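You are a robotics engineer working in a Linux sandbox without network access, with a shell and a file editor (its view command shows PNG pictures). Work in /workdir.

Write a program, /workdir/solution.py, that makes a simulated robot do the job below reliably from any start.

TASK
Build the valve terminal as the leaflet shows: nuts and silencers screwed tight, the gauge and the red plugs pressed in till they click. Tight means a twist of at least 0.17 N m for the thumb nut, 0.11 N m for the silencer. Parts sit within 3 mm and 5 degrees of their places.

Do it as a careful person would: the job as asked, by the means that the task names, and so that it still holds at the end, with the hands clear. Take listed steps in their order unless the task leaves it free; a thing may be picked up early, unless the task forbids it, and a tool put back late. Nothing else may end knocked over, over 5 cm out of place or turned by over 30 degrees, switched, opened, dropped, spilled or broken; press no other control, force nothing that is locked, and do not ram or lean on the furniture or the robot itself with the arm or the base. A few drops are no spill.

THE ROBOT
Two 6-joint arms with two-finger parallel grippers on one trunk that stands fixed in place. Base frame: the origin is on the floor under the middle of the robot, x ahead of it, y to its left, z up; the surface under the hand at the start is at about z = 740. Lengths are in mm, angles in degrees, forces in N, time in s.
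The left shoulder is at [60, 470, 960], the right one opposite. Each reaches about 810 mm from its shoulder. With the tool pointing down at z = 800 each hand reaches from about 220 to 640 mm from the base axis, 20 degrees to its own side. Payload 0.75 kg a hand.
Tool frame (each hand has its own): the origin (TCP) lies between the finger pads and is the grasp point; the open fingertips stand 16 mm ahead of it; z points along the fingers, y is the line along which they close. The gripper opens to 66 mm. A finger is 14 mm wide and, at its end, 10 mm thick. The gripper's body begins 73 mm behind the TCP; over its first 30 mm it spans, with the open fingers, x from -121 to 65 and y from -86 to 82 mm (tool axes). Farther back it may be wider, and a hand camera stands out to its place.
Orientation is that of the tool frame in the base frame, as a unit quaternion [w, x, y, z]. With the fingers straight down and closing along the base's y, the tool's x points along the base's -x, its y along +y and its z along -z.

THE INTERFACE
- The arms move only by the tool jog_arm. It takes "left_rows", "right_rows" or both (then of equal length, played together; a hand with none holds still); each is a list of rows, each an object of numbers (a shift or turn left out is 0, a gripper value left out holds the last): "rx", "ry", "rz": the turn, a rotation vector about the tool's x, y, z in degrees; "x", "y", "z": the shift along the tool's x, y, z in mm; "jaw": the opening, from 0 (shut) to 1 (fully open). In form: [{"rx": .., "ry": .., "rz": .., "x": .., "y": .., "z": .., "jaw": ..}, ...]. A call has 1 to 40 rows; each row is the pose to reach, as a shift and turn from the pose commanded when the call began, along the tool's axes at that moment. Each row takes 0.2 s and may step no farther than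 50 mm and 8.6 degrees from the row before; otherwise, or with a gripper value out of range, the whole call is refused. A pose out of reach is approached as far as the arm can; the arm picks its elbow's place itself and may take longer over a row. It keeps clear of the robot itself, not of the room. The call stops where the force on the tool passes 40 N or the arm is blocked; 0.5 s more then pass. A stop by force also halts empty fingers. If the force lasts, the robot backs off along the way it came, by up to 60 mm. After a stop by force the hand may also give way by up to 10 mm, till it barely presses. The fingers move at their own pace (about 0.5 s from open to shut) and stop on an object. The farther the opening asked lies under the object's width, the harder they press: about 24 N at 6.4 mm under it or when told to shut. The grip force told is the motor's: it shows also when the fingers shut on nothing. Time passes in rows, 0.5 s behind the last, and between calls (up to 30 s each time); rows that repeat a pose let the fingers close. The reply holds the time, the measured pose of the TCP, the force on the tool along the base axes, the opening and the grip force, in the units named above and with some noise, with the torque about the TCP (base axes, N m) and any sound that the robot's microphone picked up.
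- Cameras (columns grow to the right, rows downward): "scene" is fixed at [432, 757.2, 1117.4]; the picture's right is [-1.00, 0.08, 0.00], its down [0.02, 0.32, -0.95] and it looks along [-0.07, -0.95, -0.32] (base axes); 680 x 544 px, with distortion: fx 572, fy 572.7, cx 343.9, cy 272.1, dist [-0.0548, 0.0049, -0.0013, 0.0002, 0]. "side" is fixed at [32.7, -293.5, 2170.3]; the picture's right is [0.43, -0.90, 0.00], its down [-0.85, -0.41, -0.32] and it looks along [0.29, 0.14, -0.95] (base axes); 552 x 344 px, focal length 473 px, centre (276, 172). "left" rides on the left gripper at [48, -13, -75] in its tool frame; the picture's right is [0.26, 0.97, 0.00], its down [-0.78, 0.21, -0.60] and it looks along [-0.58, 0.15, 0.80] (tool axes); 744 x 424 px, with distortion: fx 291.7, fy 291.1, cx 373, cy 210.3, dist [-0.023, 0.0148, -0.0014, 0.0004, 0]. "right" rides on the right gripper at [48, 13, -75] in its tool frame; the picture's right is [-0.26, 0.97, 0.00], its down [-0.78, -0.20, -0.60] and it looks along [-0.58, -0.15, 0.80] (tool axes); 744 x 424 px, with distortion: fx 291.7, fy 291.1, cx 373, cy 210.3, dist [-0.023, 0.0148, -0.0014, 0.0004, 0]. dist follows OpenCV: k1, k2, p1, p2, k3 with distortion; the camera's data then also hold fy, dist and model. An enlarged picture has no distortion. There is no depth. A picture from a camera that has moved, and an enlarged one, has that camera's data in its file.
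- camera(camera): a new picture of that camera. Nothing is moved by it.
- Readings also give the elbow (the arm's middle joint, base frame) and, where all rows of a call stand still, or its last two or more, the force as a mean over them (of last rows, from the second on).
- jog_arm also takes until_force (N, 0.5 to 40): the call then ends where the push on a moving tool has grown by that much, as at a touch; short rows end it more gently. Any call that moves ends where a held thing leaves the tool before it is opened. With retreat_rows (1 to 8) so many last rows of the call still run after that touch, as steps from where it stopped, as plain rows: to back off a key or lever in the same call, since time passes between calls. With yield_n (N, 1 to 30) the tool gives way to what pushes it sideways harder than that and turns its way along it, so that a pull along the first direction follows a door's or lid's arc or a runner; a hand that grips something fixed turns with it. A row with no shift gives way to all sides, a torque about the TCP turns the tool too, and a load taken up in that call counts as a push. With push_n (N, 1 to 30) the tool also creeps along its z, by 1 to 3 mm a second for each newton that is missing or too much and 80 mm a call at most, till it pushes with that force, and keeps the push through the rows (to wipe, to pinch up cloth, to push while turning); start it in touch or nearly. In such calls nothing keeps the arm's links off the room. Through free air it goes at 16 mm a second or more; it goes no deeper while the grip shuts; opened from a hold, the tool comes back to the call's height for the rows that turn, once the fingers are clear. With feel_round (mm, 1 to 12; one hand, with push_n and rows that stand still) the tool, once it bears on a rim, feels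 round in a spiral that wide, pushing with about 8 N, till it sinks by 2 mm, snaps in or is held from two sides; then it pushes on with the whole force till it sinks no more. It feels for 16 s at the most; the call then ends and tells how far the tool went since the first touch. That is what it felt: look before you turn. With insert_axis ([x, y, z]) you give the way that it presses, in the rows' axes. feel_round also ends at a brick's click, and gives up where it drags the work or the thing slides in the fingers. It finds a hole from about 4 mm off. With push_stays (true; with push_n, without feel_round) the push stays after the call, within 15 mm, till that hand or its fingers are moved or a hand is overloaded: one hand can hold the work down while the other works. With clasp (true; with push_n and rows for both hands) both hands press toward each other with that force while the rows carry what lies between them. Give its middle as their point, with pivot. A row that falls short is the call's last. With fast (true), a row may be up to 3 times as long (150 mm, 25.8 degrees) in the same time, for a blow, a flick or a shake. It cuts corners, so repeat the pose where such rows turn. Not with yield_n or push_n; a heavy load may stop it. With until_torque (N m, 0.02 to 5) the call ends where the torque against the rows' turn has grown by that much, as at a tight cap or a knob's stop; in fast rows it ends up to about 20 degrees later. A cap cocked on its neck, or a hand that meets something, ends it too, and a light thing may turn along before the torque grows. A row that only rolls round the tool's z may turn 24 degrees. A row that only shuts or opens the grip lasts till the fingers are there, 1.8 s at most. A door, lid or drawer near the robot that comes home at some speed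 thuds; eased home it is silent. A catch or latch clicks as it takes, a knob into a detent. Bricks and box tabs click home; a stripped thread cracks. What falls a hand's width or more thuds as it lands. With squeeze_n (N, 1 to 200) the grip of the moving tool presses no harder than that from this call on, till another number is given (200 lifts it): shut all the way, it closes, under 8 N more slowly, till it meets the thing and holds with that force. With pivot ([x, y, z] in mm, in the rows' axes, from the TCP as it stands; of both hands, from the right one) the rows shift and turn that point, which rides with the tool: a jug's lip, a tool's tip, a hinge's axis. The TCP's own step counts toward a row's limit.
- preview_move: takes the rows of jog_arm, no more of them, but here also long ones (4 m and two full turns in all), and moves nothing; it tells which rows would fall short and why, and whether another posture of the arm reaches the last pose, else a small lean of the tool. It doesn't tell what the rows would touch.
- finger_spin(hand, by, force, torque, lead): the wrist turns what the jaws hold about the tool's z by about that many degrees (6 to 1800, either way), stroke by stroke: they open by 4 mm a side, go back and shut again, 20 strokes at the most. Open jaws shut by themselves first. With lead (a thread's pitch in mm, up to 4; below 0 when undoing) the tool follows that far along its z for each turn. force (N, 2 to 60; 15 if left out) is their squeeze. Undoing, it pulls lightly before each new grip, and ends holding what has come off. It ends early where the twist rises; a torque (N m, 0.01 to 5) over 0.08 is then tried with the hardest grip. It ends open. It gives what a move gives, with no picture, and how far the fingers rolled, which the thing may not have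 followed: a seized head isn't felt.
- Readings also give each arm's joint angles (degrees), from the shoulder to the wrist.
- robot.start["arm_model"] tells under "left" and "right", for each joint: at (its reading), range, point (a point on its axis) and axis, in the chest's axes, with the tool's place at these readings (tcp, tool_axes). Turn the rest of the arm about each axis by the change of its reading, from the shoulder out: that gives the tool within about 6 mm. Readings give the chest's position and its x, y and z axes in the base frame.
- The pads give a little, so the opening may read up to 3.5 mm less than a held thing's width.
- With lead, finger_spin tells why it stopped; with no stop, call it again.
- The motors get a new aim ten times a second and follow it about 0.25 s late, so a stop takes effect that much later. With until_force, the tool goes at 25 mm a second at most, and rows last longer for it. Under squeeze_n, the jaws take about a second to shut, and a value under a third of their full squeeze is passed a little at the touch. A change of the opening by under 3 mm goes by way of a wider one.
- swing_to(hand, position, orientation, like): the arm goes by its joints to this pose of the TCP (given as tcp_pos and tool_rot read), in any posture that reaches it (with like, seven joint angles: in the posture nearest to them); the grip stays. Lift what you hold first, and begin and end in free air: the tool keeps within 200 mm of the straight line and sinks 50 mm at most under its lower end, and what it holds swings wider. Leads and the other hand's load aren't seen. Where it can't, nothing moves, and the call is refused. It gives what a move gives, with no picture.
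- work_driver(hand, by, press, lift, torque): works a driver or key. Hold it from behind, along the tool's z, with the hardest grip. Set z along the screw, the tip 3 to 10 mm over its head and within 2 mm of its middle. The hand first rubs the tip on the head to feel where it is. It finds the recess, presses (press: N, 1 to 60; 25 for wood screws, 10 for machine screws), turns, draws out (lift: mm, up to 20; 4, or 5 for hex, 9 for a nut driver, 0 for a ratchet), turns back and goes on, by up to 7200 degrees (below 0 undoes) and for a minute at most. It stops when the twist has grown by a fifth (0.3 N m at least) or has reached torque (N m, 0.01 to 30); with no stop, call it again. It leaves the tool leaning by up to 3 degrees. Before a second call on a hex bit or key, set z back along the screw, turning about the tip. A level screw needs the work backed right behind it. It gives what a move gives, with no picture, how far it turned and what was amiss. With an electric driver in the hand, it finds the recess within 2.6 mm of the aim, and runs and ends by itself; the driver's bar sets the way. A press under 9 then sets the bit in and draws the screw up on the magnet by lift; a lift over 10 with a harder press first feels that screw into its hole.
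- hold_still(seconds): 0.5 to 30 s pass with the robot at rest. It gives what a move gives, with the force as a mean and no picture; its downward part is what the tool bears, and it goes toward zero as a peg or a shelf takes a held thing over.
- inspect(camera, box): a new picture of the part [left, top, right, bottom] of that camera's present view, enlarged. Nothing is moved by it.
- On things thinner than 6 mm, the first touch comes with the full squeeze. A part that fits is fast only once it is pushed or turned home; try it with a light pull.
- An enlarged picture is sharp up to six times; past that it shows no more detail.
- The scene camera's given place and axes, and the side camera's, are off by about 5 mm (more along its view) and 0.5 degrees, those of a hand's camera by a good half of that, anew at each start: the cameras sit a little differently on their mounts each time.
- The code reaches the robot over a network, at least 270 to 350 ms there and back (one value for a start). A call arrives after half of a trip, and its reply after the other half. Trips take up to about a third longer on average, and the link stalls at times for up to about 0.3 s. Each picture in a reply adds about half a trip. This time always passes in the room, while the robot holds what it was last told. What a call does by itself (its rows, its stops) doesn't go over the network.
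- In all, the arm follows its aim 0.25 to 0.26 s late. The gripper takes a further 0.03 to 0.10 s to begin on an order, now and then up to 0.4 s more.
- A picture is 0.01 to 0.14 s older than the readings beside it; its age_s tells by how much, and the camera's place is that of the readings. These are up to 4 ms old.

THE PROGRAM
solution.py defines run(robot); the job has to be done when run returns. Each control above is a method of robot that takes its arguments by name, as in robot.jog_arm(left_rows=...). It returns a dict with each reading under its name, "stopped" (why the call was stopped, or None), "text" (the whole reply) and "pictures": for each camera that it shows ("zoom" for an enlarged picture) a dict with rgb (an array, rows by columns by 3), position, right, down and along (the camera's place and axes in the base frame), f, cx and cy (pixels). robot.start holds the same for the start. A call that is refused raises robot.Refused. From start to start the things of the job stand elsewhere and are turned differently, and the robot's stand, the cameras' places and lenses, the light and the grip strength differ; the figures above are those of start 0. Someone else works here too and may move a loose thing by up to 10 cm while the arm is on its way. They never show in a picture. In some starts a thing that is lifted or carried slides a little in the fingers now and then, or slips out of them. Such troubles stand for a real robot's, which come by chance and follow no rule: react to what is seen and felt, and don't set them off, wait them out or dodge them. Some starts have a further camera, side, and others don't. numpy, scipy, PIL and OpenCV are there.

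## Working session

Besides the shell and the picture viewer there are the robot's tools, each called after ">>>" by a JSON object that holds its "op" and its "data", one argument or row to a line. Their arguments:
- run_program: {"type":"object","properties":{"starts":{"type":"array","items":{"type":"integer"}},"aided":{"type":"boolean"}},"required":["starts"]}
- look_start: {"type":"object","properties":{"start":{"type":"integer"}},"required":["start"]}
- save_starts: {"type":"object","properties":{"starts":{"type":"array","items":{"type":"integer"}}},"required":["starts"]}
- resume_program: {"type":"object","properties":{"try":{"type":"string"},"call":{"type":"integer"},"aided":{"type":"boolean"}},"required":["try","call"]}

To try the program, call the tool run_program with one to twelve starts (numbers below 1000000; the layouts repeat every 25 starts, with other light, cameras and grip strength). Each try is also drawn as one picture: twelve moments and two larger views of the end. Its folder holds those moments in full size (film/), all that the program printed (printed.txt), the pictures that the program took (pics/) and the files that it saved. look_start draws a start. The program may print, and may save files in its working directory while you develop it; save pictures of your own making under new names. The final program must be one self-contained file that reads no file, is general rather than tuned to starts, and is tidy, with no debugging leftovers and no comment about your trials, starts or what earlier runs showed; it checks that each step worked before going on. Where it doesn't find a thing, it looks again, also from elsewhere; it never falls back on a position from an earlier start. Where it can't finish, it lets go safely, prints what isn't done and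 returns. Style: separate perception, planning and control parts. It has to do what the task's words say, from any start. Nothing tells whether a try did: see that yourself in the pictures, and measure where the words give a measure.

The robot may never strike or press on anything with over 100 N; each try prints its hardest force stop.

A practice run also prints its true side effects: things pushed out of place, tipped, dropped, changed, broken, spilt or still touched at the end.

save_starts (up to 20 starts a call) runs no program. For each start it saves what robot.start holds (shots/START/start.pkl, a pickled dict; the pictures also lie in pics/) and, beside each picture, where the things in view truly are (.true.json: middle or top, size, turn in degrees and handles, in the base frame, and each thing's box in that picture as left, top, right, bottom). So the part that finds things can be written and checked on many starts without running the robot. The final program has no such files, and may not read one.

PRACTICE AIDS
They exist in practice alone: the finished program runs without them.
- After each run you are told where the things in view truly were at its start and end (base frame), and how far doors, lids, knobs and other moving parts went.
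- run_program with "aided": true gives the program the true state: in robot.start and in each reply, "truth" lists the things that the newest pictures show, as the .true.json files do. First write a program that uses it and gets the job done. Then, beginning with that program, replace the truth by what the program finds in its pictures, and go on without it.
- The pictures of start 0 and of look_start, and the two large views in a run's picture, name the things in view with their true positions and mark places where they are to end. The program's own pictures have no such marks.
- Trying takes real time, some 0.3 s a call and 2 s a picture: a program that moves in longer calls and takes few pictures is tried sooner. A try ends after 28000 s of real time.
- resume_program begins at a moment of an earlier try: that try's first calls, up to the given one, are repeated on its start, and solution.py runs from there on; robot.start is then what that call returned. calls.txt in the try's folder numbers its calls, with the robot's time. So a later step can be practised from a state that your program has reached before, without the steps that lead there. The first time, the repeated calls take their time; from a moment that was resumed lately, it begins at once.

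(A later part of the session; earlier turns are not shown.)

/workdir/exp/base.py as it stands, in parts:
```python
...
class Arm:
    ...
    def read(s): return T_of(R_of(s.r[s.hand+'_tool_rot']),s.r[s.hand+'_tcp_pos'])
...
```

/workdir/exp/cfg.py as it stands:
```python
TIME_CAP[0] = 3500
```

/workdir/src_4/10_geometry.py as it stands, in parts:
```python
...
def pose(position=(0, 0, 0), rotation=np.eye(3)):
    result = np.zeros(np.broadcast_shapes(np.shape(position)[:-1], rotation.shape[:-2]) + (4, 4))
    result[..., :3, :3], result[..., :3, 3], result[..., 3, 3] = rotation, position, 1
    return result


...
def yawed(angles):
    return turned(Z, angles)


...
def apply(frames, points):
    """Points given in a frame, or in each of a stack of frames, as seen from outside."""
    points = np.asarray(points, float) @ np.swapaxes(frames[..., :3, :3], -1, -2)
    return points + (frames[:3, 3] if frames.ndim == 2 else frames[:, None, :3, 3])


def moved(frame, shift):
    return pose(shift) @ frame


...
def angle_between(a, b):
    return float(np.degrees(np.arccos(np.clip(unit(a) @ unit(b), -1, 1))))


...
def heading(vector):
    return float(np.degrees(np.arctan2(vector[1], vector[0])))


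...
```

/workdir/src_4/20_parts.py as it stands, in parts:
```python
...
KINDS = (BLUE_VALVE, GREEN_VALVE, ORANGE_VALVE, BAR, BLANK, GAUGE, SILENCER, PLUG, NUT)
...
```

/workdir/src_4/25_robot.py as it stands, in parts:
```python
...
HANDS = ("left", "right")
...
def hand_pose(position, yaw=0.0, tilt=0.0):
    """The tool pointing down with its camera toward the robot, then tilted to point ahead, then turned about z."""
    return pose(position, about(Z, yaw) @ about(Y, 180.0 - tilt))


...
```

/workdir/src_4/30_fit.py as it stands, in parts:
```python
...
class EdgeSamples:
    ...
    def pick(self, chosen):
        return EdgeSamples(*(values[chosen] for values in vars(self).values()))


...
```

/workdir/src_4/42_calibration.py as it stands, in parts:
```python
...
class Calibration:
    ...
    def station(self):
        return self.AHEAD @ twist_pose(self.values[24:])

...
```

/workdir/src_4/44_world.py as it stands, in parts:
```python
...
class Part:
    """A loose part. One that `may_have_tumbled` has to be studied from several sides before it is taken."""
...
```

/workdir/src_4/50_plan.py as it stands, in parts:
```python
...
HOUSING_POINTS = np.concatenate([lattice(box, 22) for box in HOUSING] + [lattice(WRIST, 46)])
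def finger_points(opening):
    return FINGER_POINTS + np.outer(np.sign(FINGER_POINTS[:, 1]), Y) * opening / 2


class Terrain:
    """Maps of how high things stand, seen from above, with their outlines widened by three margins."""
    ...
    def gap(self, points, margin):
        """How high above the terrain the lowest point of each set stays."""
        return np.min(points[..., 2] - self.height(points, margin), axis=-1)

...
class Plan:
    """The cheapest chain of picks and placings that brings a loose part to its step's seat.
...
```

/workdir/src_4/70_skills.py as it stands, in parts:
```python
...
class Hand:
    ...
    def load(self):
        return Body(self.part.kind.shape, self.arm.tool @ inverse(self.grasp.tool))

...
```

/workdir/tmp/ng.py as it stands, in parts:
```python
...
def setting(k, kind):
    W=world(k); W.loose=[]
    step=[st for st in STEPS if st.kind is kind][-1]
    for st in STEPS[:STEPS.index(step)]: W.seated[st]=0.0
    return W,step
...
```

```bash
cd /workdir; cat > tmp/ng2.py <<'EOF'
import sys
argv=sys.argv; __name__='x'
src=open('tmp/ng.py').read().split("if argv[0]")[0]
exec(src)
kind=KINDS[int(argv[1])]; out=pickle.load(open('tmp/ng_%s.pkl'%argv[1],'rb'))
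now={h:hand_pose((400,0,900)) for h in HANDS}
def crowd(hm,hg,fg):
    def crowding(self, tools, opening, give=0.0):
        costs = np.full(len(tools), np.inf)
        for first in range(0, len(tools), 2000):
            chosen = np.arange(first, min(first + 2000, len(tools)))
            chosen = chosen[self.gap(apply(tools[chosen], HOUSING_POINTS), hm) > hg]
            fingers = apply(tools[chosen], finger_points(opening))
            costs[chosen] = np.where(self.gap(fingers, self.TIGHT) > -fg, np.clip((2.5 - self.gap(fingers, self.NEAR)) / 6, 0, 1), np.inf)
        return costs
    return crowding
orig=Terrain.crowding
plans={}
res=[]
for k,f,c in out:
    if c is not None: continue
    key=(k,round(f[2,2],1))
    if key not in plans:
        W,step=setting(k,kind); p=Part(kind,f); W.loose=[p]; plans[key]=Plan(W,p,step)
    P=plans[key]; P.part=Part(kind,f); row=[]
    for hm,hg,fg,room,yaws,slant in ((6.,3,0,16,(0,),58),(13.,6,0,8,(0,),58),(13.,6,0,16,(0,),72),(13.,6,0,22,(15,-15,30,-30),58),(6.,3,0,8,(0,),58),(6.,3,0,16,(0,15,-15,30,-30),58),(6.,3,0,10,(0,15,-15,30,-30),70),(1.,1,0,10,(0,15,-15,30,-30),70)):
        Terrain.crowding=crowd(hm,hg,fg); P.PICK_ROOM=room; P.MOST_SLANT=slant; best=np.inf
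        for y in yaws:
            m=apply(f,kind.shape.middle); P.part=Part(kind,pose(m)@yawed(y)@moved(f,-m))
            pk=P.pick(now)
            if pk: best=min(best,pk.cost)
        row.append(best)
    Terrain.crowding=orig; del P.PICK_ROOM, P.MOST_SLANT
    res.append(row)
    print(k,'rel',(apply(f,kind.shape.middle)-P.station[:3,3]).round(),'tilt %.0f'%angle_between(f[:3,2],Z),'head %.0f'%heading(f[:,2]),np.round(row,1),flush=True)
print(np.isfinite(res).sum(0),len(res))
EOF
(time ./py tmp/ng2.py 7) 2>&1 | tail -50 & (./py tmp/ng2.py 8 > tmp/ng2_8.txt 2>&1); wait; cat tmp/ng2_8.txt; sed -n 1,81p src/25*.py
```

```text
20 rel [ -49. -314.  -30.] tilt 90 head 50 [ inf  inf  inf 12.6  inf 12.2 12.8 12.8]
20 rel [128.  -4. -30.] tilt 90 head 150 [ inf  inf  inf 16.   inf 13.8 13.8 13.8]
20 rel [ 57. -80. -30.] tilt 90 head 113 [ inf  inf  inf 13.4  inf 13.4 13.4 13.4]
20 rel [ -49. -307.  -30.] tilt 90 head 111 [ inf  inf  inf 10.9  inf  8.8  8.1  8.1]
20 rel [ 85.  53. -30.] tilt 90 head 139 [ inf  inf  inf 22.1  inf 20.5 16.9 16.9]
20 rel [142.  54. -30.] tilt 90 head 65 [ inf  inf  inf 14.3  inf 14.3 14.3 14.3]
20 rel [ 82.  10. -30.] tilt 90 head 139 [inf inf inf inf inf inf inf inf]
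20 rel [-107. -188.  -30.] tilt 90 head 56 [ inf 14.3  inf 11.9 14.3 12.2 12.2 12.2]
20 rel [ 56.   2. -22.] tilt 0 head 0 [inf inf inf inf inf inf inf inf]
20 rel [128. -48. -30.] tilt 90 head 159 [13.7  inf  inf 13.8 13.7 11.2 11.2 11.2]
20 rel [ 92.  45. -30.] tilt 90 head 36 [ inf  inf  inf  inf  inf  inf  inf 19.4]
20 rel [ 97.  12. -30.] tilt 90 head 164 [ inf  inf  inf  inf  inf  inf  inf 13.2]
20 rel [ 66.  82. -30.] tilt 90 head 15 [19.1  inf  inf  inf 19.1 18.7 18.7 18.1]
20 rel [ 98.  45. -30.] tilt 90 head 57 [ inf  inf  inf 12.2  inf 12.2 12.2 12.2]
20 rel [103.   0. -30.] tilt 90 head -176 [13.7  inf  inf  inf 13.7 13.7 13.7 12.6]
20 rel [-11. 117. -16.] tilt 0 head 0 [inf inf inf inf inf inf inf inf]
20 rel [139.  78. -30.] tilt 90 head 53 [18.5  inf  inf 18.9 18.5 18.5 18.5 18.5]
20 rel [ 93.  17. -30.] tilt 90 head 41 [ inf  inf  inf  inf  inf  inf  inf 15.9]
20 rel [ 112. -273.  -30.] tilt 90 head 156 [ inf  inf  inf 12.9  inf 12.9 10.9 10.9]
12 rel [110. -16. -30.] tilt 90 head 124 [14.3  inf  inf 12.  14.3 11.6 11.6 11.6]
12 rel [ 75.  89. -30.] tilt 90 head -57 [ inf  inf  inf 18.6  inf 16.2 16.2 15.9]
12 rel [120.  77. -30.] tilt 90 head 66 [ inf  inf  inf 11.8  inf 11.8 11.8 11.8]
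12 rel [ 95.  67. -30.] tilt 90 head 171 [ inf  inf  inf  inf  inf 19.1 19.1 12.7]
12 rel [ 66. 138. -30.] tilt 90 head 14 [16.4  inf  inf 17.2 16.4 14.3 14.3 14.3]
12 rel [  32. -268.  -30.] tilt 90 head -131 [ inf  inf  inf 11.1  inf 11.1 11.1 11.1]
12 rel [-44. 127. -24.] tilt 90 head -55 [ inf  inf  inf 14.3  inf 14.3 14.3 14.3]
12 rel [ 91.  11. -30.] tilt 90 head -53 [13.8  inf  inf  8.3 13.8  7.8  7.8  7.8]
12 rel [ 57.  -5. -30.] tilt 90 head 43 [ inf  inf  inf 12.7  inf 11.5 11.5 11.5]
12 rel [ -11. -213.  -16.] tilt 0 head 0 [inf inf inf inf inf inf inf inf]
12 rel [ 84. 128. -30.] tilt 90 head 137 [ inf  inf  inf 10.4  inf 10.4 10.4 10.4]
12 rel [ 91.  90. -30.] tilt 90 head -15 [ inf  inf  inf 18.6  inf 18.4 18.4 17.6]
4 rel [ -49. -382.  -30.] tilt 90 head 118 [ inf  inf  inf 10.9  inf 10.9 10.9 10.9]
4 rel [ -52. -352.  -30.] tilt 90 head -55 [ inf  inf  inf 11.7  inf 11.7 11.7 11.7]
4 rel [265. -56. -30.] tilt 90 head 156 [inf inf inf 7.9 inf 7.9 7.9 7.9]
4 rel [  20. -275.  -30.] tilt 90 head -145 [inf inf inf 13. inf 13. 13. 13.]
4 rel [ 165. -336.  -30.] tilt 90 head -156 [12.4 10.9  inf  9.9 10.9  9.9  9.9  9.9]
4 rel [ -45. -219.  -16.] tilt 0 head 0 [inf inf inf inf inf inf inf inf]
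4 rel [ 61.  40. -30.] tilt 90 head -110 [ inf  inf  inf  inf  inf  inf 16.1 15.6]
4 rel [  48. -268.  -30.] tilt 90 head -112 [13.3 11.   inf 11.  11.  11.  10.1 10.1]
4 rel [  -1. -216.  -24.] tilt 90 head -167 [inf inf inf inf inf inf inf inf]
4 rel [273. -76. -30.] tilt 90 head 144 [inf inf inf 8.2 inf 8.2 8.2 8.2]
4 rel [ 85.  64. -30.] tilt 90 head 3 [13.8  inf  inf 15.4 13.8 13.5 13.5 12.6]
[10  3  0 29 11 32 33 36] 42

real	1m5.259s
user	1m2.096s
sys	0m1.156s
20 rel [128.  -4. -24.] tilt 90 head 150 [ inf  inf  inf 13.3  inf 11.6 11.6  9.3]
20 rel [ 85.  53. -24.] tilt 90 head 139 [ inf  inf  inf 14.8  inf 14.8 14.8 11.6]
20 rel [142.  54. -24.] tilt 90 head 65 [13.6  inf  inf 11.4 13.6 11.4 11.4 11.3]
20 rel [ 82.  10. -25.] tilt 56 head 139 [ inf  inf  inf  inf  inf 10.2 10.2  8. ]
20 rel [-107. -188.  -25.] tilt 56 head 56 [inf inf inf 5.5 inf 5.1 5.4 5.4]
20 rel [ 56.   2. -27.] tilt 0 head 0 [inf inf inf inf inf inf inf inf]
20 rel [ 92.  45. -25.] tilt 56 head 36 [ inf  inf  inf 14.3  inf 14.2 14.2 10.9]
12 rel [  34. -273.  -24.] tilt 90 head -67 [ inf 12.5  inf  7.  12.5  7.   7.   7. ]
12 rel [ 98.  95. -24.] tilt 90 head 57 [inf inf inf 8.4 inf 8.4 8.4 8.4]
12 rel [ 93.  67. -25.] tilt 56 head 41 [inf inf inf inf inf 8.2 7.8 7.4]
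12 rel [ 95.  67. -24.] tilt 90 head 171 [ inf  inf  inf 16.1  inf  8.4  8.4  8.4]
12 rel [-44. 127. -19.] tilt 56 head -55 [inf inf inf 7.5 inf 7.5 7.5 7.5]
4 rel [224. -31. -25.] tilt 56 head 85 [13.7  inf  inf  7.6 13.7  7.6  7.6  7.6]
4 rel [ -53. -375.  -24.] tilt 90 head 32 [ inf 15.   inf  5.9 15.   5.9  5.9  5.7]
4 rel [ 117. -268.  -25.] tilt 56 head -137 [inf 8.9 inf 4.5 8.9 5.  4.5 4.5]
[ 2  3  0 12  5 14 14 14] 15


# ======================================================================================
# The robot: the shape of a hand in the tool's frame, and the kinematics of an arm
# ======================================================================================

HANDS = ("left", "right")
FULL_OPENING = 66.0
FINGERTIP = 16.6
UPPER_ARM = (59.55, 300.0)
FOREARM = 300.0
WRIST_TO_TCP = 199.6

DECK = Shape([block((0, 170), (-700, 700), (TABLE_TOP, 835), BLACK)])
HOUSING = [block((-35, 35), (-84, 82), (-105, -73), BLACK), block((35, 65), (-28, 28), (-102, -72), BLACK),
           block((-121, -35), (-30, 30), (-145, -86), BLACK)]
WRIST = block((-42, 42), (-42, 42), (-240, -105), BLACK)
FINGER_ENDS = [block((-7, 7), y, (-6, FINGERTIP - 0.1), BLACK) for y in ((-10, -0.1), (0.1, 10))]


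def finger_solids(opening):
    """Both fingers, from their tips back to the housing."""
    sections = [(FINGERTIP, 5.2, 5.2, 0.4, 2.3), (-24, 17.4, 14.5, 3.5, 19), (-34, 25, 19, 5, 25), (-70, 31, 28, 7, 28)]
    solids = []
    for side in (np.eye(4), yawed(180)):
        rings = [apply(side, np.c_[[-wide, wide, narrow, -narrow], opening / 2 + np.repeat([inner, outer], 2), [z] * 4])
                 for z, wide, narrow, inner, outer in sections]
        solids += [Solid(back, front, BLACK) for front, back in itertools.pairwise(rings)]
    return solids


def hand_pose(position, yaw=0.0, tilt=0.0):
    """The tool pointing down with its camera toward the robot, then tilted to point ahead, then turned about z."""
    return pose(position, about(Z, yaw) @ about(Y, 180.0 - tilt))


class Linkage:
    """The nominal arm. Joints: waist, shoulder, elbow, forearm roll, wrist pitch, wrist roll."""

    def __init__(self, hand, start):
        model = start["arm_model"][hand]
        self.shoulder = np.array(model["point"][1]) + np.round(start["chest position"])
        self.sense = np.array([1, 1, 1, 1, 1, 1]) if hand == "right" else np.array([-1, 1, 1, -1, 1, -1])

    def _places(self, joints):
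        q = joints * self.sense
        upper = about(Z, q[0]) @ about(Y, q[1])
        elbow = self.shoulder + upper @ [UPPER_ARM[0], 0, UPPER_ARM[1]]
        fore = upper @ about(Y, q[2]) @ about(Z, q[3])
        wrist = elbow + FOREARM * fore[:, 2]
        tool = fore @ about(Y, q[4]) @ about(Z, q[5])
        return pose(elbow, upper), pose(wrist, fore), pose(wrist + WRIST_TO_TCP * tool[:, 2], tool)

    def forward(self, joints):
        return self._places(joints)[2]

    @staticmethod
    def reach(joints):
        """How far out from the shoulder the wrist is."""
        shoulder, elbow = np.radians(joints[1:3])
        return UPPER_ARM[0] * np.cos(shoulder) + UPPER_ARM[1] * np.sin(shoulder) + FOREARM * np.sin(shoulder + elbow)

    def twists(self, joints):
        """How one degree of each joint moves the tool: six columns of twists in the base frame."""
        elbow, wrist, tool = (frame[:3].T for frame in self._places(joints))
        axes = np.array([Z, elbow[1], elbow[1], wrist[2], wrist[1], tool[2]]) * self.sense[:, None]
        places = np.array([self.shoulder, self.shoulder, elbow[3], wrist[3], wrist[3], wrist[3]])
        return np.c_[np.radians(np.cross(places, axes)), axes].T

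    def backward(self, tools, near=None):
        """Joint angles for poses of the tool, elbow up and wrist bent down; the arm stretches for those too far."""
        x, y, z = np.moveaxis(tools[..., :3, 3] - WRIST_TO_TCP * tools[..., :3, 2] - self.shoulder, -1, 0)
        upper, offset = np.hypot(*UPPER_ARM), np.arctan2(*UPPER_ARM)
        bend = np.arccos(np.clip((x * x + y * y + z * z - upper ** 2 - FOREARM ** 2) / (2 * upper * FOREARM), -1, 1))
        lean = np.arctan2(np.hypot(x, y), z) - np.arctan2(FOREARM * np.sin(bend), upper + FOREARM * np.cos(bend))
        arm = np.degrees([np.arctan2(y, x), lean - offset, bend + offset])
        rest = about(Y, -arm[1] - arm[2]) @ about(Z, -arm[0]) @ tools[..., :3, :3]
        wrist = np.degrees([np.arctan2(rest[..., 1, 2], rest[..., 0, 2]), np.arccos(np.clip(rest[..., 2, 2], -1, 1)),
                            np.arctan2(rest[..., 2, 1], -rest[..., 2, 0])])
        joints = np.moveaxis(np.concatenate([arm, wrist]), 0, -1) * self.sense
        return joints if near is None else near + wrap(joints - near)
```

```bash
cd /workdir; cat tmp/sub.py; grep -n "Pick(\|away_from\|pick.opening\|class Body" -r src tmp/mock.py exp/dev.py exp/cfg.py exp/recover.py; sed -n '/^class Body/,/^$/p' src/10*.py; sed -n '/^class Shape/,/^def /p' src/10*.py; cat src/60*.py
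```

```text
def sub(f,a,b,n=1):
    import glob
    f=glob.glob('/workdir/src/'+f+'*')[0]
    s=open(f).read(); assert s.count(a)>=1,(f,a); assert n!=1 or s.count(a)==1,(f,a,s.count(a)); open(f,'w').write(s.replace(a,b))
src/80_job.py:102:        note("pick", pick.hand, pick.cost, pose_twist(pick.grasp.tool), pick.grasp.width, pick.opening, pick.tool[:3, 3], pick.tool[:3, 2])
src/80_job.py:137:            self._bring(Plan(world, next(obstacles, neighbours[0]), None, away_from=plan.part))
src/50_plan.py:151:    Without a step, any free place will do that lies away from the part `away_from`.
src/50_plan.py:162:    def __init__(self, world, part, step, away_from=None):
src/50_plan.py:163:        self.part, self.step, self.kind, self.away_from = part, step, part.kind, away_from
src/50_plan.py:198:        if self.away_from is not None:
src/50_plan.py:199:            spots = spots[np.linalg.norm(spots - self.away_from.frame[:3, 3], axis=1) > self.away_from.kind.shape.radius + 90]
src/50_plan.py:290:                best = Pick(HANDS[index], tools[grasp], openings[grasp], Grasp(self.grasps[grasp], self.widths[grasp]),
src/10_geometry.py:256:class Body:
src/70_skills.py:110:        self.reach(tool, pick.opening)
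src/70_skills.py:114:        if not -4.5 < arm.opening - pick.grasp.width < (9 if pick.opening == FULL_OPENING else 2.5):
src/70_skills.py:115:            arm.grip(pick.opening)
class Body:
    shape: Shape
    frame: np.ndarray
class Shape:
    """A union of convex solids that casts rays and lists its visible edges."""

    def __init__(self, solids):
        self.solids = solids
        most = max(len(solid.top) for solid in solids) + 2
        planes, ends, sides, owners = [], [], [], []
        for index, solid in enumerate(solids):
            low, high = solid.bottom, solid.top
            count = len(low)
            this, after = np.arange(count), (np.arange(count) + 1) % count
            normals = np.r_[unit(np.cross(low[after] - low, high - low)), [-Z, Z]]
            faces = np.c_[normals, -np.sum(normals * np.r_[low, low[:1], high[:1]], axis=1)]
            planes.append(faces[np.minimum(np.arange(most), count + 1)])
            lid = np.full(count, count + 1)
            groups = [(high, high[after], lid if solid.painted else this, lid)]
            if not solid.painted:
                groups += [(low, low[after], this, lid - 1), (low[after], high[after], this, after)]
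            for start, end, first, second in groups:
                ends.append(np.stack([start, end], 1))
                sides.append(np.stack([faces[first], faces[second]], 1))
                owners.append(np.full(count, index))
        self.planes = np.array(planes)
        self.edge_ends, self.edge_sides, self.edge_owner = map(np.concatenate, (ends, sides, owners))
        bend = np.sum(self.edge_sides[:, 0, :3] * self.edge_sides[:, 1, :3], axis=1)
        self.edge_sharp = (bend < 0.5) | (bend > 0.99999)
        corners = [np.r_[solid.bottom, solid.top] for solid in solids]
        self.corners = np.concatenate(corners)
        self.centres = np.array([points.mean(0) for points in corners])
        self.radii = np.array([np.linalg.norm(points - points.mean(0), axis=1).max() for points in corners])
        self.colours = np.array([solid.colour for solid in solids], float)
        self.middle = (self.corners.min(0) + self.corners.max(0)) / 2
        self.radius = float(np.linalg.norm(self.corners - self.middle, axis=1).max())

    def lowest(self, frames):
        """The height of its lowest point when it has that pose, or each of these."""
        return (frames[..., 2, :3] @ self.corners.T).min(-1) + frames[..., 2, 3]

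    def cast(self, origin, rays):
        """For each ray: the multiple of it at which it first hits, the solid hit and the normal there."""
        depth = np.full(len(rays), np.inf)
        solid = np.full(len(rays), -1)
        normal = np.zeros((len(rays), 3))
        towards = self.centres - origin
        ahead = unit(rays) @ towards.T
        ray, piece = np.nonzero((np.sum(towards ** 2, 1) - ahead ** 2 < self.radii ** 2) & (ahead > -self.radii))
        if len(ray) == 0:
            return depth, solid, normal
        height = (self.planes[..., :3] @ origin + self.planes[..., 3])[piece]
        slope = np.einsum("nfk,nk->nf", self.planes[piece, :, :3], rays[ray])
        slope[slope == 0] = 1e-12
        crossing = -height / slope
        entries = np.where(slope < 0, crossing, -np.inf)
        face = entries.argmax(1)
        enter = entries[np.arange(len(face)), face]
        hit = np.nonzero((enter < np.where(slope > 0, crossing, np.inf).min(1)) & (enter > 0))[0]
        hit = hit[np.argsort(-enter[hit])]
        depth[ray[hit]] = enter[hit]
        solid[ray[hit]] = piece[hit]
        normal[ray[hit]] = self.planes[piece[hit], face[hit], :3]
        return depth, solid, normal

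    def facing_edges(self, eye):
        """Indices of the outline and of the sharp edges that face the eye."""
        facing = self.edge_sides[..., :3] @ eye + self.edge_sides[..., 3] > 0
        return np.nonzero((facing[:, 0] != facing[:, 1]) | (facing.all(1) & self.edge_sharp))[0]


def skin(solids, step):


# ======================================================================================
# Control: one arm, whose joints rest short of their aim by their friction
# ======================================================================================

class Trouble(Exception):
    """Something did not go as planned."""


def quaternion(rotation):
    x, y, z, w = Rotation.from_matrix(rotation).as_quat()
    return [float(w), float(x), float(y), float(z)]


class Arm:
    """`aim` is what the joints were last told, `joints` what they read, and `tool` is where the hand truly is.

    `way` is the direction in which each joint last moved, and `heard` gathers the sounds picked up."""

    RUN_UP = np.array([0.4, 0.7, 0.8, 0.8, 0.8, 0.8])
    STIFFNESS = np.array([1.5, 4.6, 4.0, 0.25, 0.65, 0.25])
    MOST_SHOULDER = 69.8
    LIGHT_PUSH = 1.5
    REFUSED = "refused"
    CENTRE = np.zeros(3)

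    def __init__(self, robot, hand, calibration):
        self.robot, self.hand, self.calibration = robot, hand, calibration
        self.linkage = calibration.linkages[hand]
        self.heard = ""
        self.free_twists = [0.07] * 3
        self._read(robot.start)
        self.aim = self.joints
        self.way = np.ones(6)

    def _read(self, reply):
        coarse = np.delete(reply[self.hand + "_joint angles"], 2)
        fine = self.linkage.backward(read_pose(reply, self.hand), coarse)
        self.joints = coarse if np.abs(fine - coarse).max() > 1 else fine
        self.opening = reply[self.hand + "_gripper_width"]
        self.is_squeezing = reply[self.hand + "_finger_force"] > 5
        self.torque = np.array(reply[self.hand + "_wrist_torque"])
        self.heard += str(reply.get("heard") or "")

    @property
    def tool(self):
        return self.calibration.tool(self.hand, self.joints)

    def joints_for(self, tools):
        return self.calibration.joints_for(self.hand, tools)

    @property
    def roll(self):
        """The wrist's reading, counted in the way that tightens a screw."""
        return self.joints[5] * self.linkage.sense[5]

    def roll_for(self, tool):
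        return self.joints_for(tool)[5] * self.linkage.sense[5]

    @property
    def twist(self):
        """The torque against tightening, the wrist's own friction included."""
        return -self.torque @ self.tool[:3, 2]

    @property
    def friction(self):
        """The twist that shows when the wrist rolls against nothing."""
        return float(np.clip(np.median(self.free_twists), 0.04, 0.15))

    @property
    def has_clicked(self):
        """Whether a part has been heard to snap in, and not to pop out since."""
        return self.heard.rfind("snap") > self.heard.rfind("pop")

    def _lag(self, way, joints):
        """How far beyond their aim joints rest that have been rising (way 1) or falling (-1), or on average (0)."""
        reach = self.linkage.reach(joints)
        rising = np.array([-0.15, 0.002 * (reach - 330), -0.08, -0.22, -0.15, -0.2])
        falling = np.array([0.17, 0.0055 * reach, 0.8, 0.18, 0.28, 0.2])
        return (rising * (1 + way) + falling * (1 - way)) / 2

    def _within_range(self, aim):
        return np.clip(aim, [-170, -100, 16, -170, 5, -172], [170, self.MOST_SHOULDER, 172, 170, 124, 172])

    def jog(self, rows, **options):
        """Returns why the move was stopped or refused, if it was."""
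        try:
            reply = self.robot.jog_arm(**{self.hand + "_rows": rows}, **options)
        except self.robot.Refused:
            return self.REFUSED
        self._read(reply)
        return reply["stopped"]

    def _settle(self, stopped, aim):
        """Takes note of the aim with which a move ended; one that was stopped or fell short is a trouble."""
        self.aim = aim
        if stopped or np.abs(self.joints - aim).max() > 8:
            self.aim = self.joints
            self._swing_to(self.resting_aim(self.joints))
            raise Trouble(f"the {self.hand} arm did not get where it should ({stopped or 'it fell short'})")

    def _swing_to(self, aim):
        """Returns why the move was stopped or refused, if it was."""
        tool = self.linkage.forward(aim)
        try:
            reply = self.robot.swing_to(hand=self.hand, position=tool[:3, 3].tolist(),
                                        orientation=quaternion(tool[:3, :3]), like=np.insert(aim, 2, 0).tolist())
        except self.robot.Refused:
            return self.REFUSED
        self._read(reply)
        self.aim = self.joints if reply["stopped"] else aim
        return reply["stopped"]

    def play(self, aims, opening=None):
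        """Sends joint aims as rows, with more rows between those that lie far apart."""
        steps, last = [], self.aim
        for aim in map(self._within_range, aims):
            tools = [self.linkage.forward(joints) for joints in np.linspace(last, aim, 5)]
            change = 4 * np.max([np.abs(pose_twist(inverse(a) @ b)) for a, b in itertools.pairwise(tools)], axis=0)
            count = int(max(np.linalg.norm(change[:3]) / 44, np.linalg.norm(change[3:]) / 7.7,
                            np.abs(aim - last).max() / 8)) + 1
            steps += list(np.linspace(last, aim, count + 1)[1:])
            last = aim
        for first in range(0, len(steps), 40):
            back = inverse(self.linkage.forward(self.aim))
            rows = [dict(zip(("x", "y", "z", "rx", "ry", "rz"), pose_twist(back @ self.linkage.forward(aim)).tolist()))
                    for aim in steps[first:first + 40]]
            if opening is not None:
                rows[0]["jaw"] = float(np.clip(opening / FULL_OPENING, 0, 1))
            self._settle(self.jog(rows), steps[first:first + 40][-1])

    def swing(self, aim):
        """Aims at these joint angles by the robot's own means, which is more exact than rows and makes the aim known."""
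        aim = self._within_range(aim)
        stopped = self._swing_to(aim)
        if stopped == self.REFUSED:
            self.play([aim] * 2)
        else:
            self._settle(stopped, aim)

    def follow(self, path, opening=None):
        """Follows joint angles, each joint's aim leading it by its lag."""
        aims, turning_point = [], self.joints
        for joints in path:
            self.way = np.where((joints - turning_point) * self.way < -0.15, -self.way, self.way)
            turning_point = np.where((joints - turning_point) * self.way > 0, joints, turning_point)
            aims.append(joints - self._lag(self.way, joints))
        self.play(aims + aims[-1:], opening)

    def go_straight(self, tool, step=9.0):
        begin = self.tool
        change = pose_twist(inverse(begin) @ tool)
        count = int(max(np.linalg.norm(change[:3]) / step, np.linalg.norm(change[3:]) / 5)) + 1
        self.follow([self.joints_for(begin @ twist_pose(change * share)) for share in np.linspace(0, 1, count + 1)[1:]])

    def travel(self, tools, goal, opening=None):
        """Goes straight up to the first pose, along them all and straight down to the goal."""
        if tools[0, 2, 3] > self.tool[2, 3] + 4:
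            self.go_straight(tools[0])
        self.follow(self.joints_for(tools[1:]), opening)
        if tools[-1, 2, 3] > goal[2, 3] + 2:
            self.go_straight(goal)

    def _jacobian(self, tip):
        """How one degree of each joint shifts the tip (a point in the tool's frame) and turns the tool."""
        twists = self.linkage.twists(self.joints + self.calibration.offsets(self.hand))
        return adjoint(pose(-apply(self.tool, tip))) @ twists

    def arrive(self, tool, tip=CENTRE):
        """Comes to the pose with a short run-up that leaves all joints ready to go on downward.

        Waist and forearm are left ready for opposite sides, so that `steer` can go either way."""
        goal = self.joints_for(tool)
        way = np.where(self.joints_for(raised(tool, -10)) - goal < -0.05, -1.0, 1.0)
        shifts = self._jacobian(tip)[:3]
        way[:3] = -way[3] * np.sign(shifts[:, 0] @ shifts[:, 3]), 1, 1
        self.swing(goal - way * self.RUN_UP - self._lag(-way, goal))
        self.swing(goal - self._lag(way, goal))
        self.way = way
        note("arrive", self.miss(tool, tip), self.joints - goal, self.joints - self.aim)

    def miss(self, tool, tip=CENTRE):
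        """The shift of the tip and the turn that would bring the hand to the pose, in the base frame."""
        now = self.tool
        return np.r_[apply(tool, tip) - apply(now, tip), turn_vector(tool[:3, :3] @ now[:3, :3].T)]

    def height_over(self, tool, tip=CENTRE):
        return -self.miss(tool, tip)[2]

    def aside_of(self, tool, tip=CENTRE):
        return np.hypot(*self.miss(tool, tip)[:2])

    def steer(self, tool, tip, lever):
        """Steps toward a near pose without turning any joint back. An error of yaw counts as at `lever` mm."""
        weights = np.array([1, 1, 0.4, 0.5, 0.5, np.radians(max(lever, 15))])
        steps = nnls(weights[:, None] * self._jacobian(tip) * self.way, weights * self.miss(tool, tip))[0]
        self.swing(self.aim + steps * self.way)
        note("steer", self.miss(tool, tip))

    def descend(self, tool, tip=CENTRE, lever=20.0, to=0.0, give=3.0):
        """Steers down till the tip is `to` mm above its place in that pose, or till something holds it back by `give`
        mm. Returns the height that is left."""
        height, held_back = self.height_over(tool, tip), 0.0
        for _ in range(20):
            if height < to + 0.5 or held_back > give:
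                break
            wanted = max(to, height - np.clip(0.55 * (height - to), 2.2, 12))
            self.steer(raised(tool, wanted), tip, lever)
            step, height = height - wanted, self.height_over(tool, tip)
            held_back = np.clip(held_back + height - wanted, -4, np.inf if height - wanted > 0.5 * step else 0)
        return height

    def resting_aim(self, joints):
        """The aim at which the arm stays at these joint angles and presses on nothing."""
        return joints - self._lag(0, joints)

    def relax(self):
        self.swing(self.resting_aim(self.joints))

    def lean(self):
        """Gets the arm ready to sink, pressing down lightly and to no side."""
        aim = self.joints - self._lag(np.eye(6)[1], self.joints)
        self.swing(aim - np.degrees(self._jacobian(self.CENTRE)[2]) / 1000 * self.LIGHT_PUSH / self.STIFFNESS)

    def grip(self, opening):
        self.play([self.aim] * 2, opening)

    def swivel(self, axis, angle):
        """Turns the hand about the z axis of that frame, keeping whatever push it has."""
        tools = axis @ yawed(np.linspace(0, angle, int(abs(angle) / 7) + 2)) @ inverse(axis) @ self.tool
        self.play(self.joints_for(tools) + self.aim - self.joints)

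    def _rolled_aim(self, by):
        return self.aim + np.eye(6)[5] * by * self.linkage.sense[5]

    def spin(self, by, pace, until_torque=None):
        """Rolls the hand by `pace` degrees a row; returns whether the torque stopped it."""
        rows = [{"rz": float(angle)} for angle in np.linspace(0, by, int(abs(by) / pace) + 2)[1:]]
        stopped = self.jog(rows, **({"until_torque": until_torque} if until_torque else {}))
        resisted = "torque grew" in str(stopped)
        if resisted:
            self._swing_to(self.resting_aim(self.joints))
        else:
            self._settle(stopped, self._rolled_aim(by))
            if by > 0:
                self.free_twists.append(self.twist)
        return resisted

    def wrench(self, by):
        """Rolls the hand a little further, and returns the twist that it then puts on what it holds."""
        self.swing(self._rolled_aim(by))
        return self.twist - self.friction

    def feel_in(self, force):
        """Lets the robot feel round for a hole, push the part in and stay on it; returns whether it felt it go in."""
        downward = -self.linkage.forward(self.joints)[2, :3]
        stopped = self.jog([{}] * 3, push_n=force, feel_round=4, insert_axis=downward.tolist())
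        self.aim = self.joints
        self.lean()
        return "sank" in str(stopped)
```

```bash
cd /workdir; cat src/46*.py; cat tmp/mock.py; cat exp/cfg.py; cat mk
```

```text
# ======================================================================================
# Perception: what a hand's camera shows
# ======================================================================================

@dataclass
class Shot:
    """Pictures taken from one place, the wide one first, with the camera's pose and the fingers that show in them."""
    pictures: list
    camera: np.ndarray
    fingers: Body

    def view(self, bodies):
        """The wide picture, in which to look for what these bodies don't explain."""
        view = View(self.pictures[0], self.camera)
        for body in [self.fingers] + bodies:
            view.add(body, colours_known=body is not self.fingers and body.shape is not LEAFLET)
        return view

    def _in_view(self, bodies):
        """The bodies and the fingers in the camera's frame."""
        return [Body(body.shape, inverse(self.camera) @ body.frame) for body in bodies + [self.fingers]]

    def fit(self, shape, guess, prior, others, slack, pictures=None):
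        """Fits a shape; `guess` and `others` are given in the base frame, the fit in the camera's."""
        back = inverse(self.camera)
        fit = fit_shape(pictures or self.pictures, shape, back @ guess, prior, self._in_view(others), back[:3, 2], slack)
        note_fit(self, shape, back @ guess, fit, self._in_view(others))
        return fit

    def fit_part(self, kind, guess, doubt, others, slack, axes=np.eye(3)):
        """Fits a part from a guess with that doubt along these axes; returns its pose and the share of edges that show.

        The bar's ends are looked for all along it, and the gauge's turn is read off its dial."""
        into_part = np.kron(np.eye(2), guess[:3, :3].T @ axes)
        fit_from = functools.partial(self.fit, kind.shape, prior=into_part @ spread(*doubt) @ into_part.T, others=others,
                                     slack=max(slack, 2 * doubt[0]), pictures=self.pictures[::-1])
        fit = fit_from(guess)
        slide = bar_slide(self.pictures[0], fit.frame, self._in_view(others)) if kind is BAR else 0
        if abs(slide) > 3:
            note("slide", slide)
            slid = fit_from(self.camera @ fit.frame @ pose(slide * Y))
            fit = slid if slid.support > fit.support + 0.03 else fit
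        shows_dial = kind is GAUGE and fit.frame[:3, 2] @ unit(fit.frame[:3, 3]) < -0.3
        frame = fit.frame @ yawed(dial_turn(self.pictures[-1], fit.frame) if shows_dial else 0)
        return self.camera @ frame, fit.support * (fit.samples >= 40)

    def find_part(self, kind, guess, doubts, others, slack, axes=np.eye(3), enough=0.72):
        """Fits a part with more and more doubt till enough of it shows; the least doubt is favoured.

        Returns the best pose and its merit, or None and nought."""
        best, best_merit = None, 0.0
        for index, doubt in enumerate(doubts):
            frame, support = self.fit_part(kind, guess, doubt, others, slack, axes)
            if (merit := support - 0.12 * bool(index)) > max(best_merit, 0.45):
                best, best_merit = frame, merit
            if best_merit > enough:
                break
        return best, best_merit


def studied_pose(shots, part, others):
    """How the part lies, by its colours and its edges in shots from several sides; None when it doesn't show there.

    A pose in which it would hover over all other things counts for less."""
    kind, terrain, best, best_merit = part.kind, Terrain(others), None, 0.7
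    for match in PoseSearch([shot.view(others) for shot in shots], kind, part.frame).matches():
        frame = match.frame
        if kind is BAR and frame[2, 2] < 0:
            frame = frame @ pose(2 * BAR.shape.middle, about(Y, 180))
        fits = [shot.fit_part(kind, frame, (2, 2, 2, 3, 3, 3), others, 4) for shot in shots]
        hovering = np.median([terrain.gap(apply(frame, kind.shape.corners), Terrain.TIGHT) for frame, _ in fits])
        merit = np.mean([support for _, support in fits]) + 0.5 * match.quality - 0.025 * max(hovering - 2, 0)
        note("studied", kind.name, angle_between(frame[:3, 2], Z), match.score, match.quality, [round(float(s), 2) for _, s in fits], merit)
        if match.quality > 0.1 and merit > best_merit:
            best, best_merit = max(fits, key=lambda fit: fit[1])[0], merit
    return best


class Eye:
    """What the camera on one hand tells of the station, of a loose part and of the part in the hand."""

    CONVINCING = 0.8

    def __init__(self, robot, arm, world):
        self.robot, self.arm, self.world = robot, arm, world
        self.hand, self.calibration = arm.hand, world.calibration
        self.mat_colour = np.array(MAT)
        self.shot = None

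    def shoot(self, focus=None, margin=14.0):
        """Takes a picture, and an enlarged one of what it shows of the body in focus."""
        wide, arm = Picture(self.robot.camera(camera=self.hand)["pictures"][self.hand]), self.arm
        arm.joints = self.calibration.joints_of_picture(self.hand, wide, arm.joints)
        if wide.mat_colour() is not None:
            self.mat_colour = wide.mat_colour()
        camera, pictures = self.calibration.camera(self.hand, arm.joints), [wide]
        if focus is not None:
            shape = focus.shape
            around = shape.middle + (shape.corners - shape.middle) * (1 + margin / shape.radius)
            pixels = wide.project(apply(inverse(camera) @ focus.frame, around))
            pictures += self._enlarged(wide.size, pixels[wide.shows(pixels, -40)])
        for picture in pictures:
            picture.balance(self.mat_colour)
        self.shot = Shot(pictures, camera, Body(Shape(finger_solids(arm.opening)), arm.tool))
        return self.shot

    def _enlarged(self, whole, pixels):
        """A picture of what lies round these pixels, unless they fill most of the whole."""
        share = np.max(np.ptp(pixels, axis=0) / whole) if len(pixels) else 1.0
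        if share > 0.85:
            return []
        size = whole * max(share, 1 / 6)
        corner = np.clip((pixels.min(0) + pixels.max(0) - size) / 2, 0, whole - size)
        box = np.r_[corner, corner + size].round().astype(int).tolist()
        return [Picture(self.robot.inspect(camera=self.hand, box=box)["pictures"]["zoom"])]

    def station(self, held=()):
        """The station's pose as the last shot shows it, or None. Each sighting improves the calibration."""
        shot = self.shot
        if self.calibration.knows(self.hand):
            seen, prior = self.calibration.expect(self.hand, self.arm.joints)
        else:
            seen, prior = find_port_grid(shot.pictures[0], shot.camera), spread(4, 4, 8, 5, 8, 2)
            if seen is None:
                return None
        for slack in (2 * np.sqrt(prior[0, 0] + prior[1, 1]), 3):
            shift = shot.camera @ seen @ inverse(self.world.station)
            others = [Body(body.shape, shift @ body.frame) for body in self.world.fixtures(without=MANIFOLD)]
            fit = shot.fit(MANIFOLD, shot.camera @ seen, prior, others + list(held), slack)
            seen = fit.frame
            if slack < 4 and fit.support > 0.72:
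                self.calibration.learn(self.hand, self.arm.joints, fit)
                shot.camera, shot.fingers.frame = self.calibration.camera(self.hand, self.arm.joints), self.arm.tool
                return shot.camera @ fit.frame
        return None

    def loose_part(self, part):
        """Where a loose part lies, from near by, and whether that is convincing; None when it is not there."""
        shot = self.shoot(Body(part.kind.shape, part.frame))
        frame, merit = shot.find_part(part.kind, part.frame, ((5, 5, 1.5, 0.4, 0.4, 5), (6, 6, 2.5, 4, 4, 8)),
                                      self.world.bodies(without=part), 10, enough=self.CONVINCING)
        note_truth("loose", part.kind, frame, self)
        return frame, merit > self.CONVINCING

    def shoot_load(self, load):
        self.shoot(load, margin=18)

    def station_past(self, load):
        """The station's pose in a new shot of the held part, or else the pose that is known."""
        in_tool = inverse(self.arm.tool) @ load.frame
        self.shoot_load(load)
        station = self.station([Body(load.shape, self.arm.tool @ in_tool)])
        return self.world.station if station is None else station

    def held_part(self, kind, guess):
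        """Where the last shot shows the part in the hand; None when it doesn't."""
        tool = self.arm.tool
        doubts = ((1.5, 0.7, 0.7 if kind.is_round else 1.5, 0.7, 2, 2), (5, 1.5, 5, 2, 10, 6))
        frame, _ = self.shot.find_part(kind, guess, doubts, self.world.bodies(), 3, tool[:3, :3])
        if frame is not None and kind in (NUT, PLUG):
            # The fingers hide its sides, so the picture gives its direction but not its distance.
            middle, expected = (apply(place, kind.shape.middle) for place in (frame, guess))
            ray = middle - self.shot.camera[:3, 3]
            frame = moved(frame, ray * ((expected - middle) @ tool[:3, 2]) / (ray @ tool[:3, 2]))
        note_truth("held", kind, frame, self)
        return frame

    def seated_part(self, step):
        """The pose of the step's part in the frame of its seat; None when it isn't near where it should be."""
        place = raised(step.seat, self.world.seated[step])
        shot = self.shoot(Body(step.kind.shape, self.world.station @ place))
        station = self.station()
        station = self.world.station if station is None else station
        frame, _ = shot.find_part(step.kind, station @ place, ((0.4, 0.4, 2, 1.5, 1.5, 1.5), (4, 4, 6, 8, 8, 8)),
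                                  self.world.bodies(without=step), 3)
        note_truth("seat", step.kind, frame, self)
        return None if frame is None else inverse(station @ step.seat) @ frame
import sys,glob
argv=sys.argv; __name__='x'
exec(open('tmp/plan.py').read().replace("src/[1-5]*.py","src/[1-8]*.py"))
K,PF=int(argv[1]),float(argv[2]); rng=np.random.default_rng(K)
TW=world(K); ST0=TW.station
class Mock:
    Refused=ValueError
    def __init__(s):
        s.start=S; s.L=TW.calibration.linkages; s.t=0
        s.q={h:np.delete(S[h+'_joint angles'],2) for h in HANDS}; s.aim={h:s.q[h].copy() for h in HANDS}
        s.w={h:66. for h in HANDS}; s.held={h:None for h in HANDS}; s.shut={h:False for h in HANDS}; s.fixed={}; s.tq=0; s.heard=None
    def tool(s,h): return s.L[h].forward(s.q[h])
    def seat_of(s,p):
        for st in STEPS:
            if st.kind is p.kind and np.hypot(*(inverse(ST0@st.seat)@p.frame)[:2,3])<2.5: return st
    def go(s,h,aim):
        s.aim[h]=aim; a=Arm.__new__(Arm); a.linkage=s.L[h]
        q=np.clip(s.q[h],aim+a._lag(1,aim),aim+a._lag(-1,aim))+rng.normal(0,.02,6); old=s.q[h]; s.q[h]=q; s.tq=0.06
        if s.held[h]:
            p,g=s.held[h]; fr=s.tool(h)@g; st=s.seat_of(p)
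            if p in s.fixed:
                s.fixed[p]-=(q[5]-old[5])*s.L[h].sense[5]/360
                if s.fixed[p]<0: s.fixed[p]=0; s.tq=0.33
                p.frame=raised(ST0@st.seat,s.fixed[p]); return
            floor=(ST0@st.seat)[2,3]+st.start_height if st else 740; low=apply(fr,p.kind.shape.corners)[:,2].min()
            if low<floor:
                s.q[h]=s.L[h].backward(raised(s.tool(h),floor-low),q); fr=s.tool(h)@g
                if st and st.thread: s.fixed[p]=st.thread.length
            p.frame=fr
    def reply(s,stopped=None):
        r={'stopped':stopped,'time':s.t,'text':'','heard':s.heard}; s.heard=None
        for h in HANDS:
            T=s.tool(h); r.update({h+'_tcp_pos':T[:3,3],h+'_tool_rot':quaternion(T[:3,:3]),h+'_joint angles':np.insert(s.q[h],2,0),h+'_gripper_width':s.w[h],h+'_finger_force':24*s.shut[h],h+'_wrist_torque':[0,0,s.tq]})
        return r
    def swing_to(s,hand,position,orientation,like):
        aim=np.delete(like,2); s.t+=1.2+np.abs(aim-s.aim[hand]).max()/60; s.go(hand,aim); return s.reply()
    def drop(s,h):
        p=s.held[h][0]; s.held[h]=None; st=s.seat_of(p)
        if p in s.fixed: return
        if st and p.frame[2,3]<(ST0@st.seat)[2,3]+st.entry: 
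            p.frame=raised(ST0@st.seat,st.start_height)
            if st.thread: s.fixed[p]=st.thread.length
        elif apply(p.frame,p.kind.shape.corners)[:,2].min()>743: p.frame=pose((rng.uniform(300,520),rng.uniform(150,230),740))
    def jog_arm(s,until_torque=None,push_n=None,feel_round=None,insert_axis=None,**kw):
        (key,rows),=kw.items(); h=key[:-5]; assert 1<=len(rows)<=40,len(rows); T=s.L[h].forward(s.aim[h]); last=np.zeros(6); s.t+=.85
        if feel_round:
            s.t+=6; p=s.held[h][0]; st=s.seat_of(p)
            if st:
                s.go(h,s.L[h].backward(raised(T,-20),s.aim[h])); s.aim[h]=s.q[h]
                if st.fixing=='press': s.heard='snap'
            return s.reply('it sank' if st else None)
        for row in rows:
            tw=np.array([row.get(k,0) for k in ('x','y','z','rx','ry','rz')]); s.t+=.2
            pure=not tw[:5].any()
            if pure: assert abs(tw[5]-last[5])<=24
            else:
                d=pose_twist(inverse(twist_pose(last))@twist_pose(tw)); assert np.linalg.norm(d[:3])<=50 and np.linalg.norm(d[3:])<=8.6,d
            last=tw; s.go(h,s.L[h].backward(T@twist_pose(tw),s.aim[h]))
            if 'jaw' in row:
                s.shut[h]=row['jaw']==0
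                if row['jaw']>0:
                    s.w[h]=66*row['jaw']
                    if s.held[h]: s.drop(h)
                else:
                    s.w[h]=0
                    for p in TW.loose:
                        g=inverse(s.tool(h))@p.frame; c=apply(g,p.kind.shape.corners)
                        if np.linalg.norm(apply(g,p.kind.shape.middle))<32:
                            s.w[h]=min((pi.width for pi in p.kind.pinches),key=lambda w:abs(w-np.ptp(c[:,1])))-.8; s.held[h]=(p,g); break
            if until_torque and s.tq>.2: s.aim[h]=s.q[h]; return s.reply('the torque grew by the amount asked')
        if s.held[h] and s.held[h][0] not in s.fixed and rng.random()<PF/3:
            s.drop(h); s.w[h]=0; s.aim[h]=s.q[h]; return s.reply('the held thing left the tool')
        return s.reply()
R=Mock()
def near(kind,frame,tol=12):
    if rng.random()<PF: return None
    ps=[p for p in TW.loose if p.kind is kind and np.linalg.norm(apply(p.frame,kind.shape.middle)-apply(frame,kind.shape.middle))<tol]
    if not ps: return None
    f=ps[0].frame
    if kind.alike!=360:
        f=max((f@yawed(y) for y in range(0,360,kind.alike or 1)),key=lambda x:x[:3,0]@frame[:3,0])
    return f
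class FakeShot:
    camera = np.eye(4)
    def view(s, bodies): return None
    def find_part(s, kind, guess, *a, **k):
        f = near(kind, guess); return f, 0.0 if f is None else 0.9
def shoot(s,focus=None,margin=0):
    R.t+=1.2; s.shot=FakeShot(); s.shot.camera=s.calibration.camera(s.hand,s.arm.joints); return s.shot
def station(s,held=()):
    s.calibration.AHEAD=ST0; s.calibration.sightings.append((s.hand,)); return ST0
Eye.shoot=shoot; Eye.station=station
def studied_pose(shots, part, others): return near(part.kind, part.frame, 25)
def stock(s,views):
    s.leaflet=TW.leaflet; s.loose=[Part(p.kind,p.frame) for p in TW.loose if R.seat_of(p) not in s.seated]
World.take_stock=stock
_n=note
def note(*a):
    CLOCK[1]=R.t; _n(*a)
    if a[0] in argv[3].split(','): print(NOTES[-1],end='',flush=True)
job(R); print(R.t,R.fixed.values())
TIME_CAP[0] = 3500
#!/bin/bash
# mk [extra files] : builds a development solution.py
cd /workdir; cat src/[1-8]*.py exp/dev.py exp/main.py "$@" > solution.py; python3 -m py_compile solution.py
```

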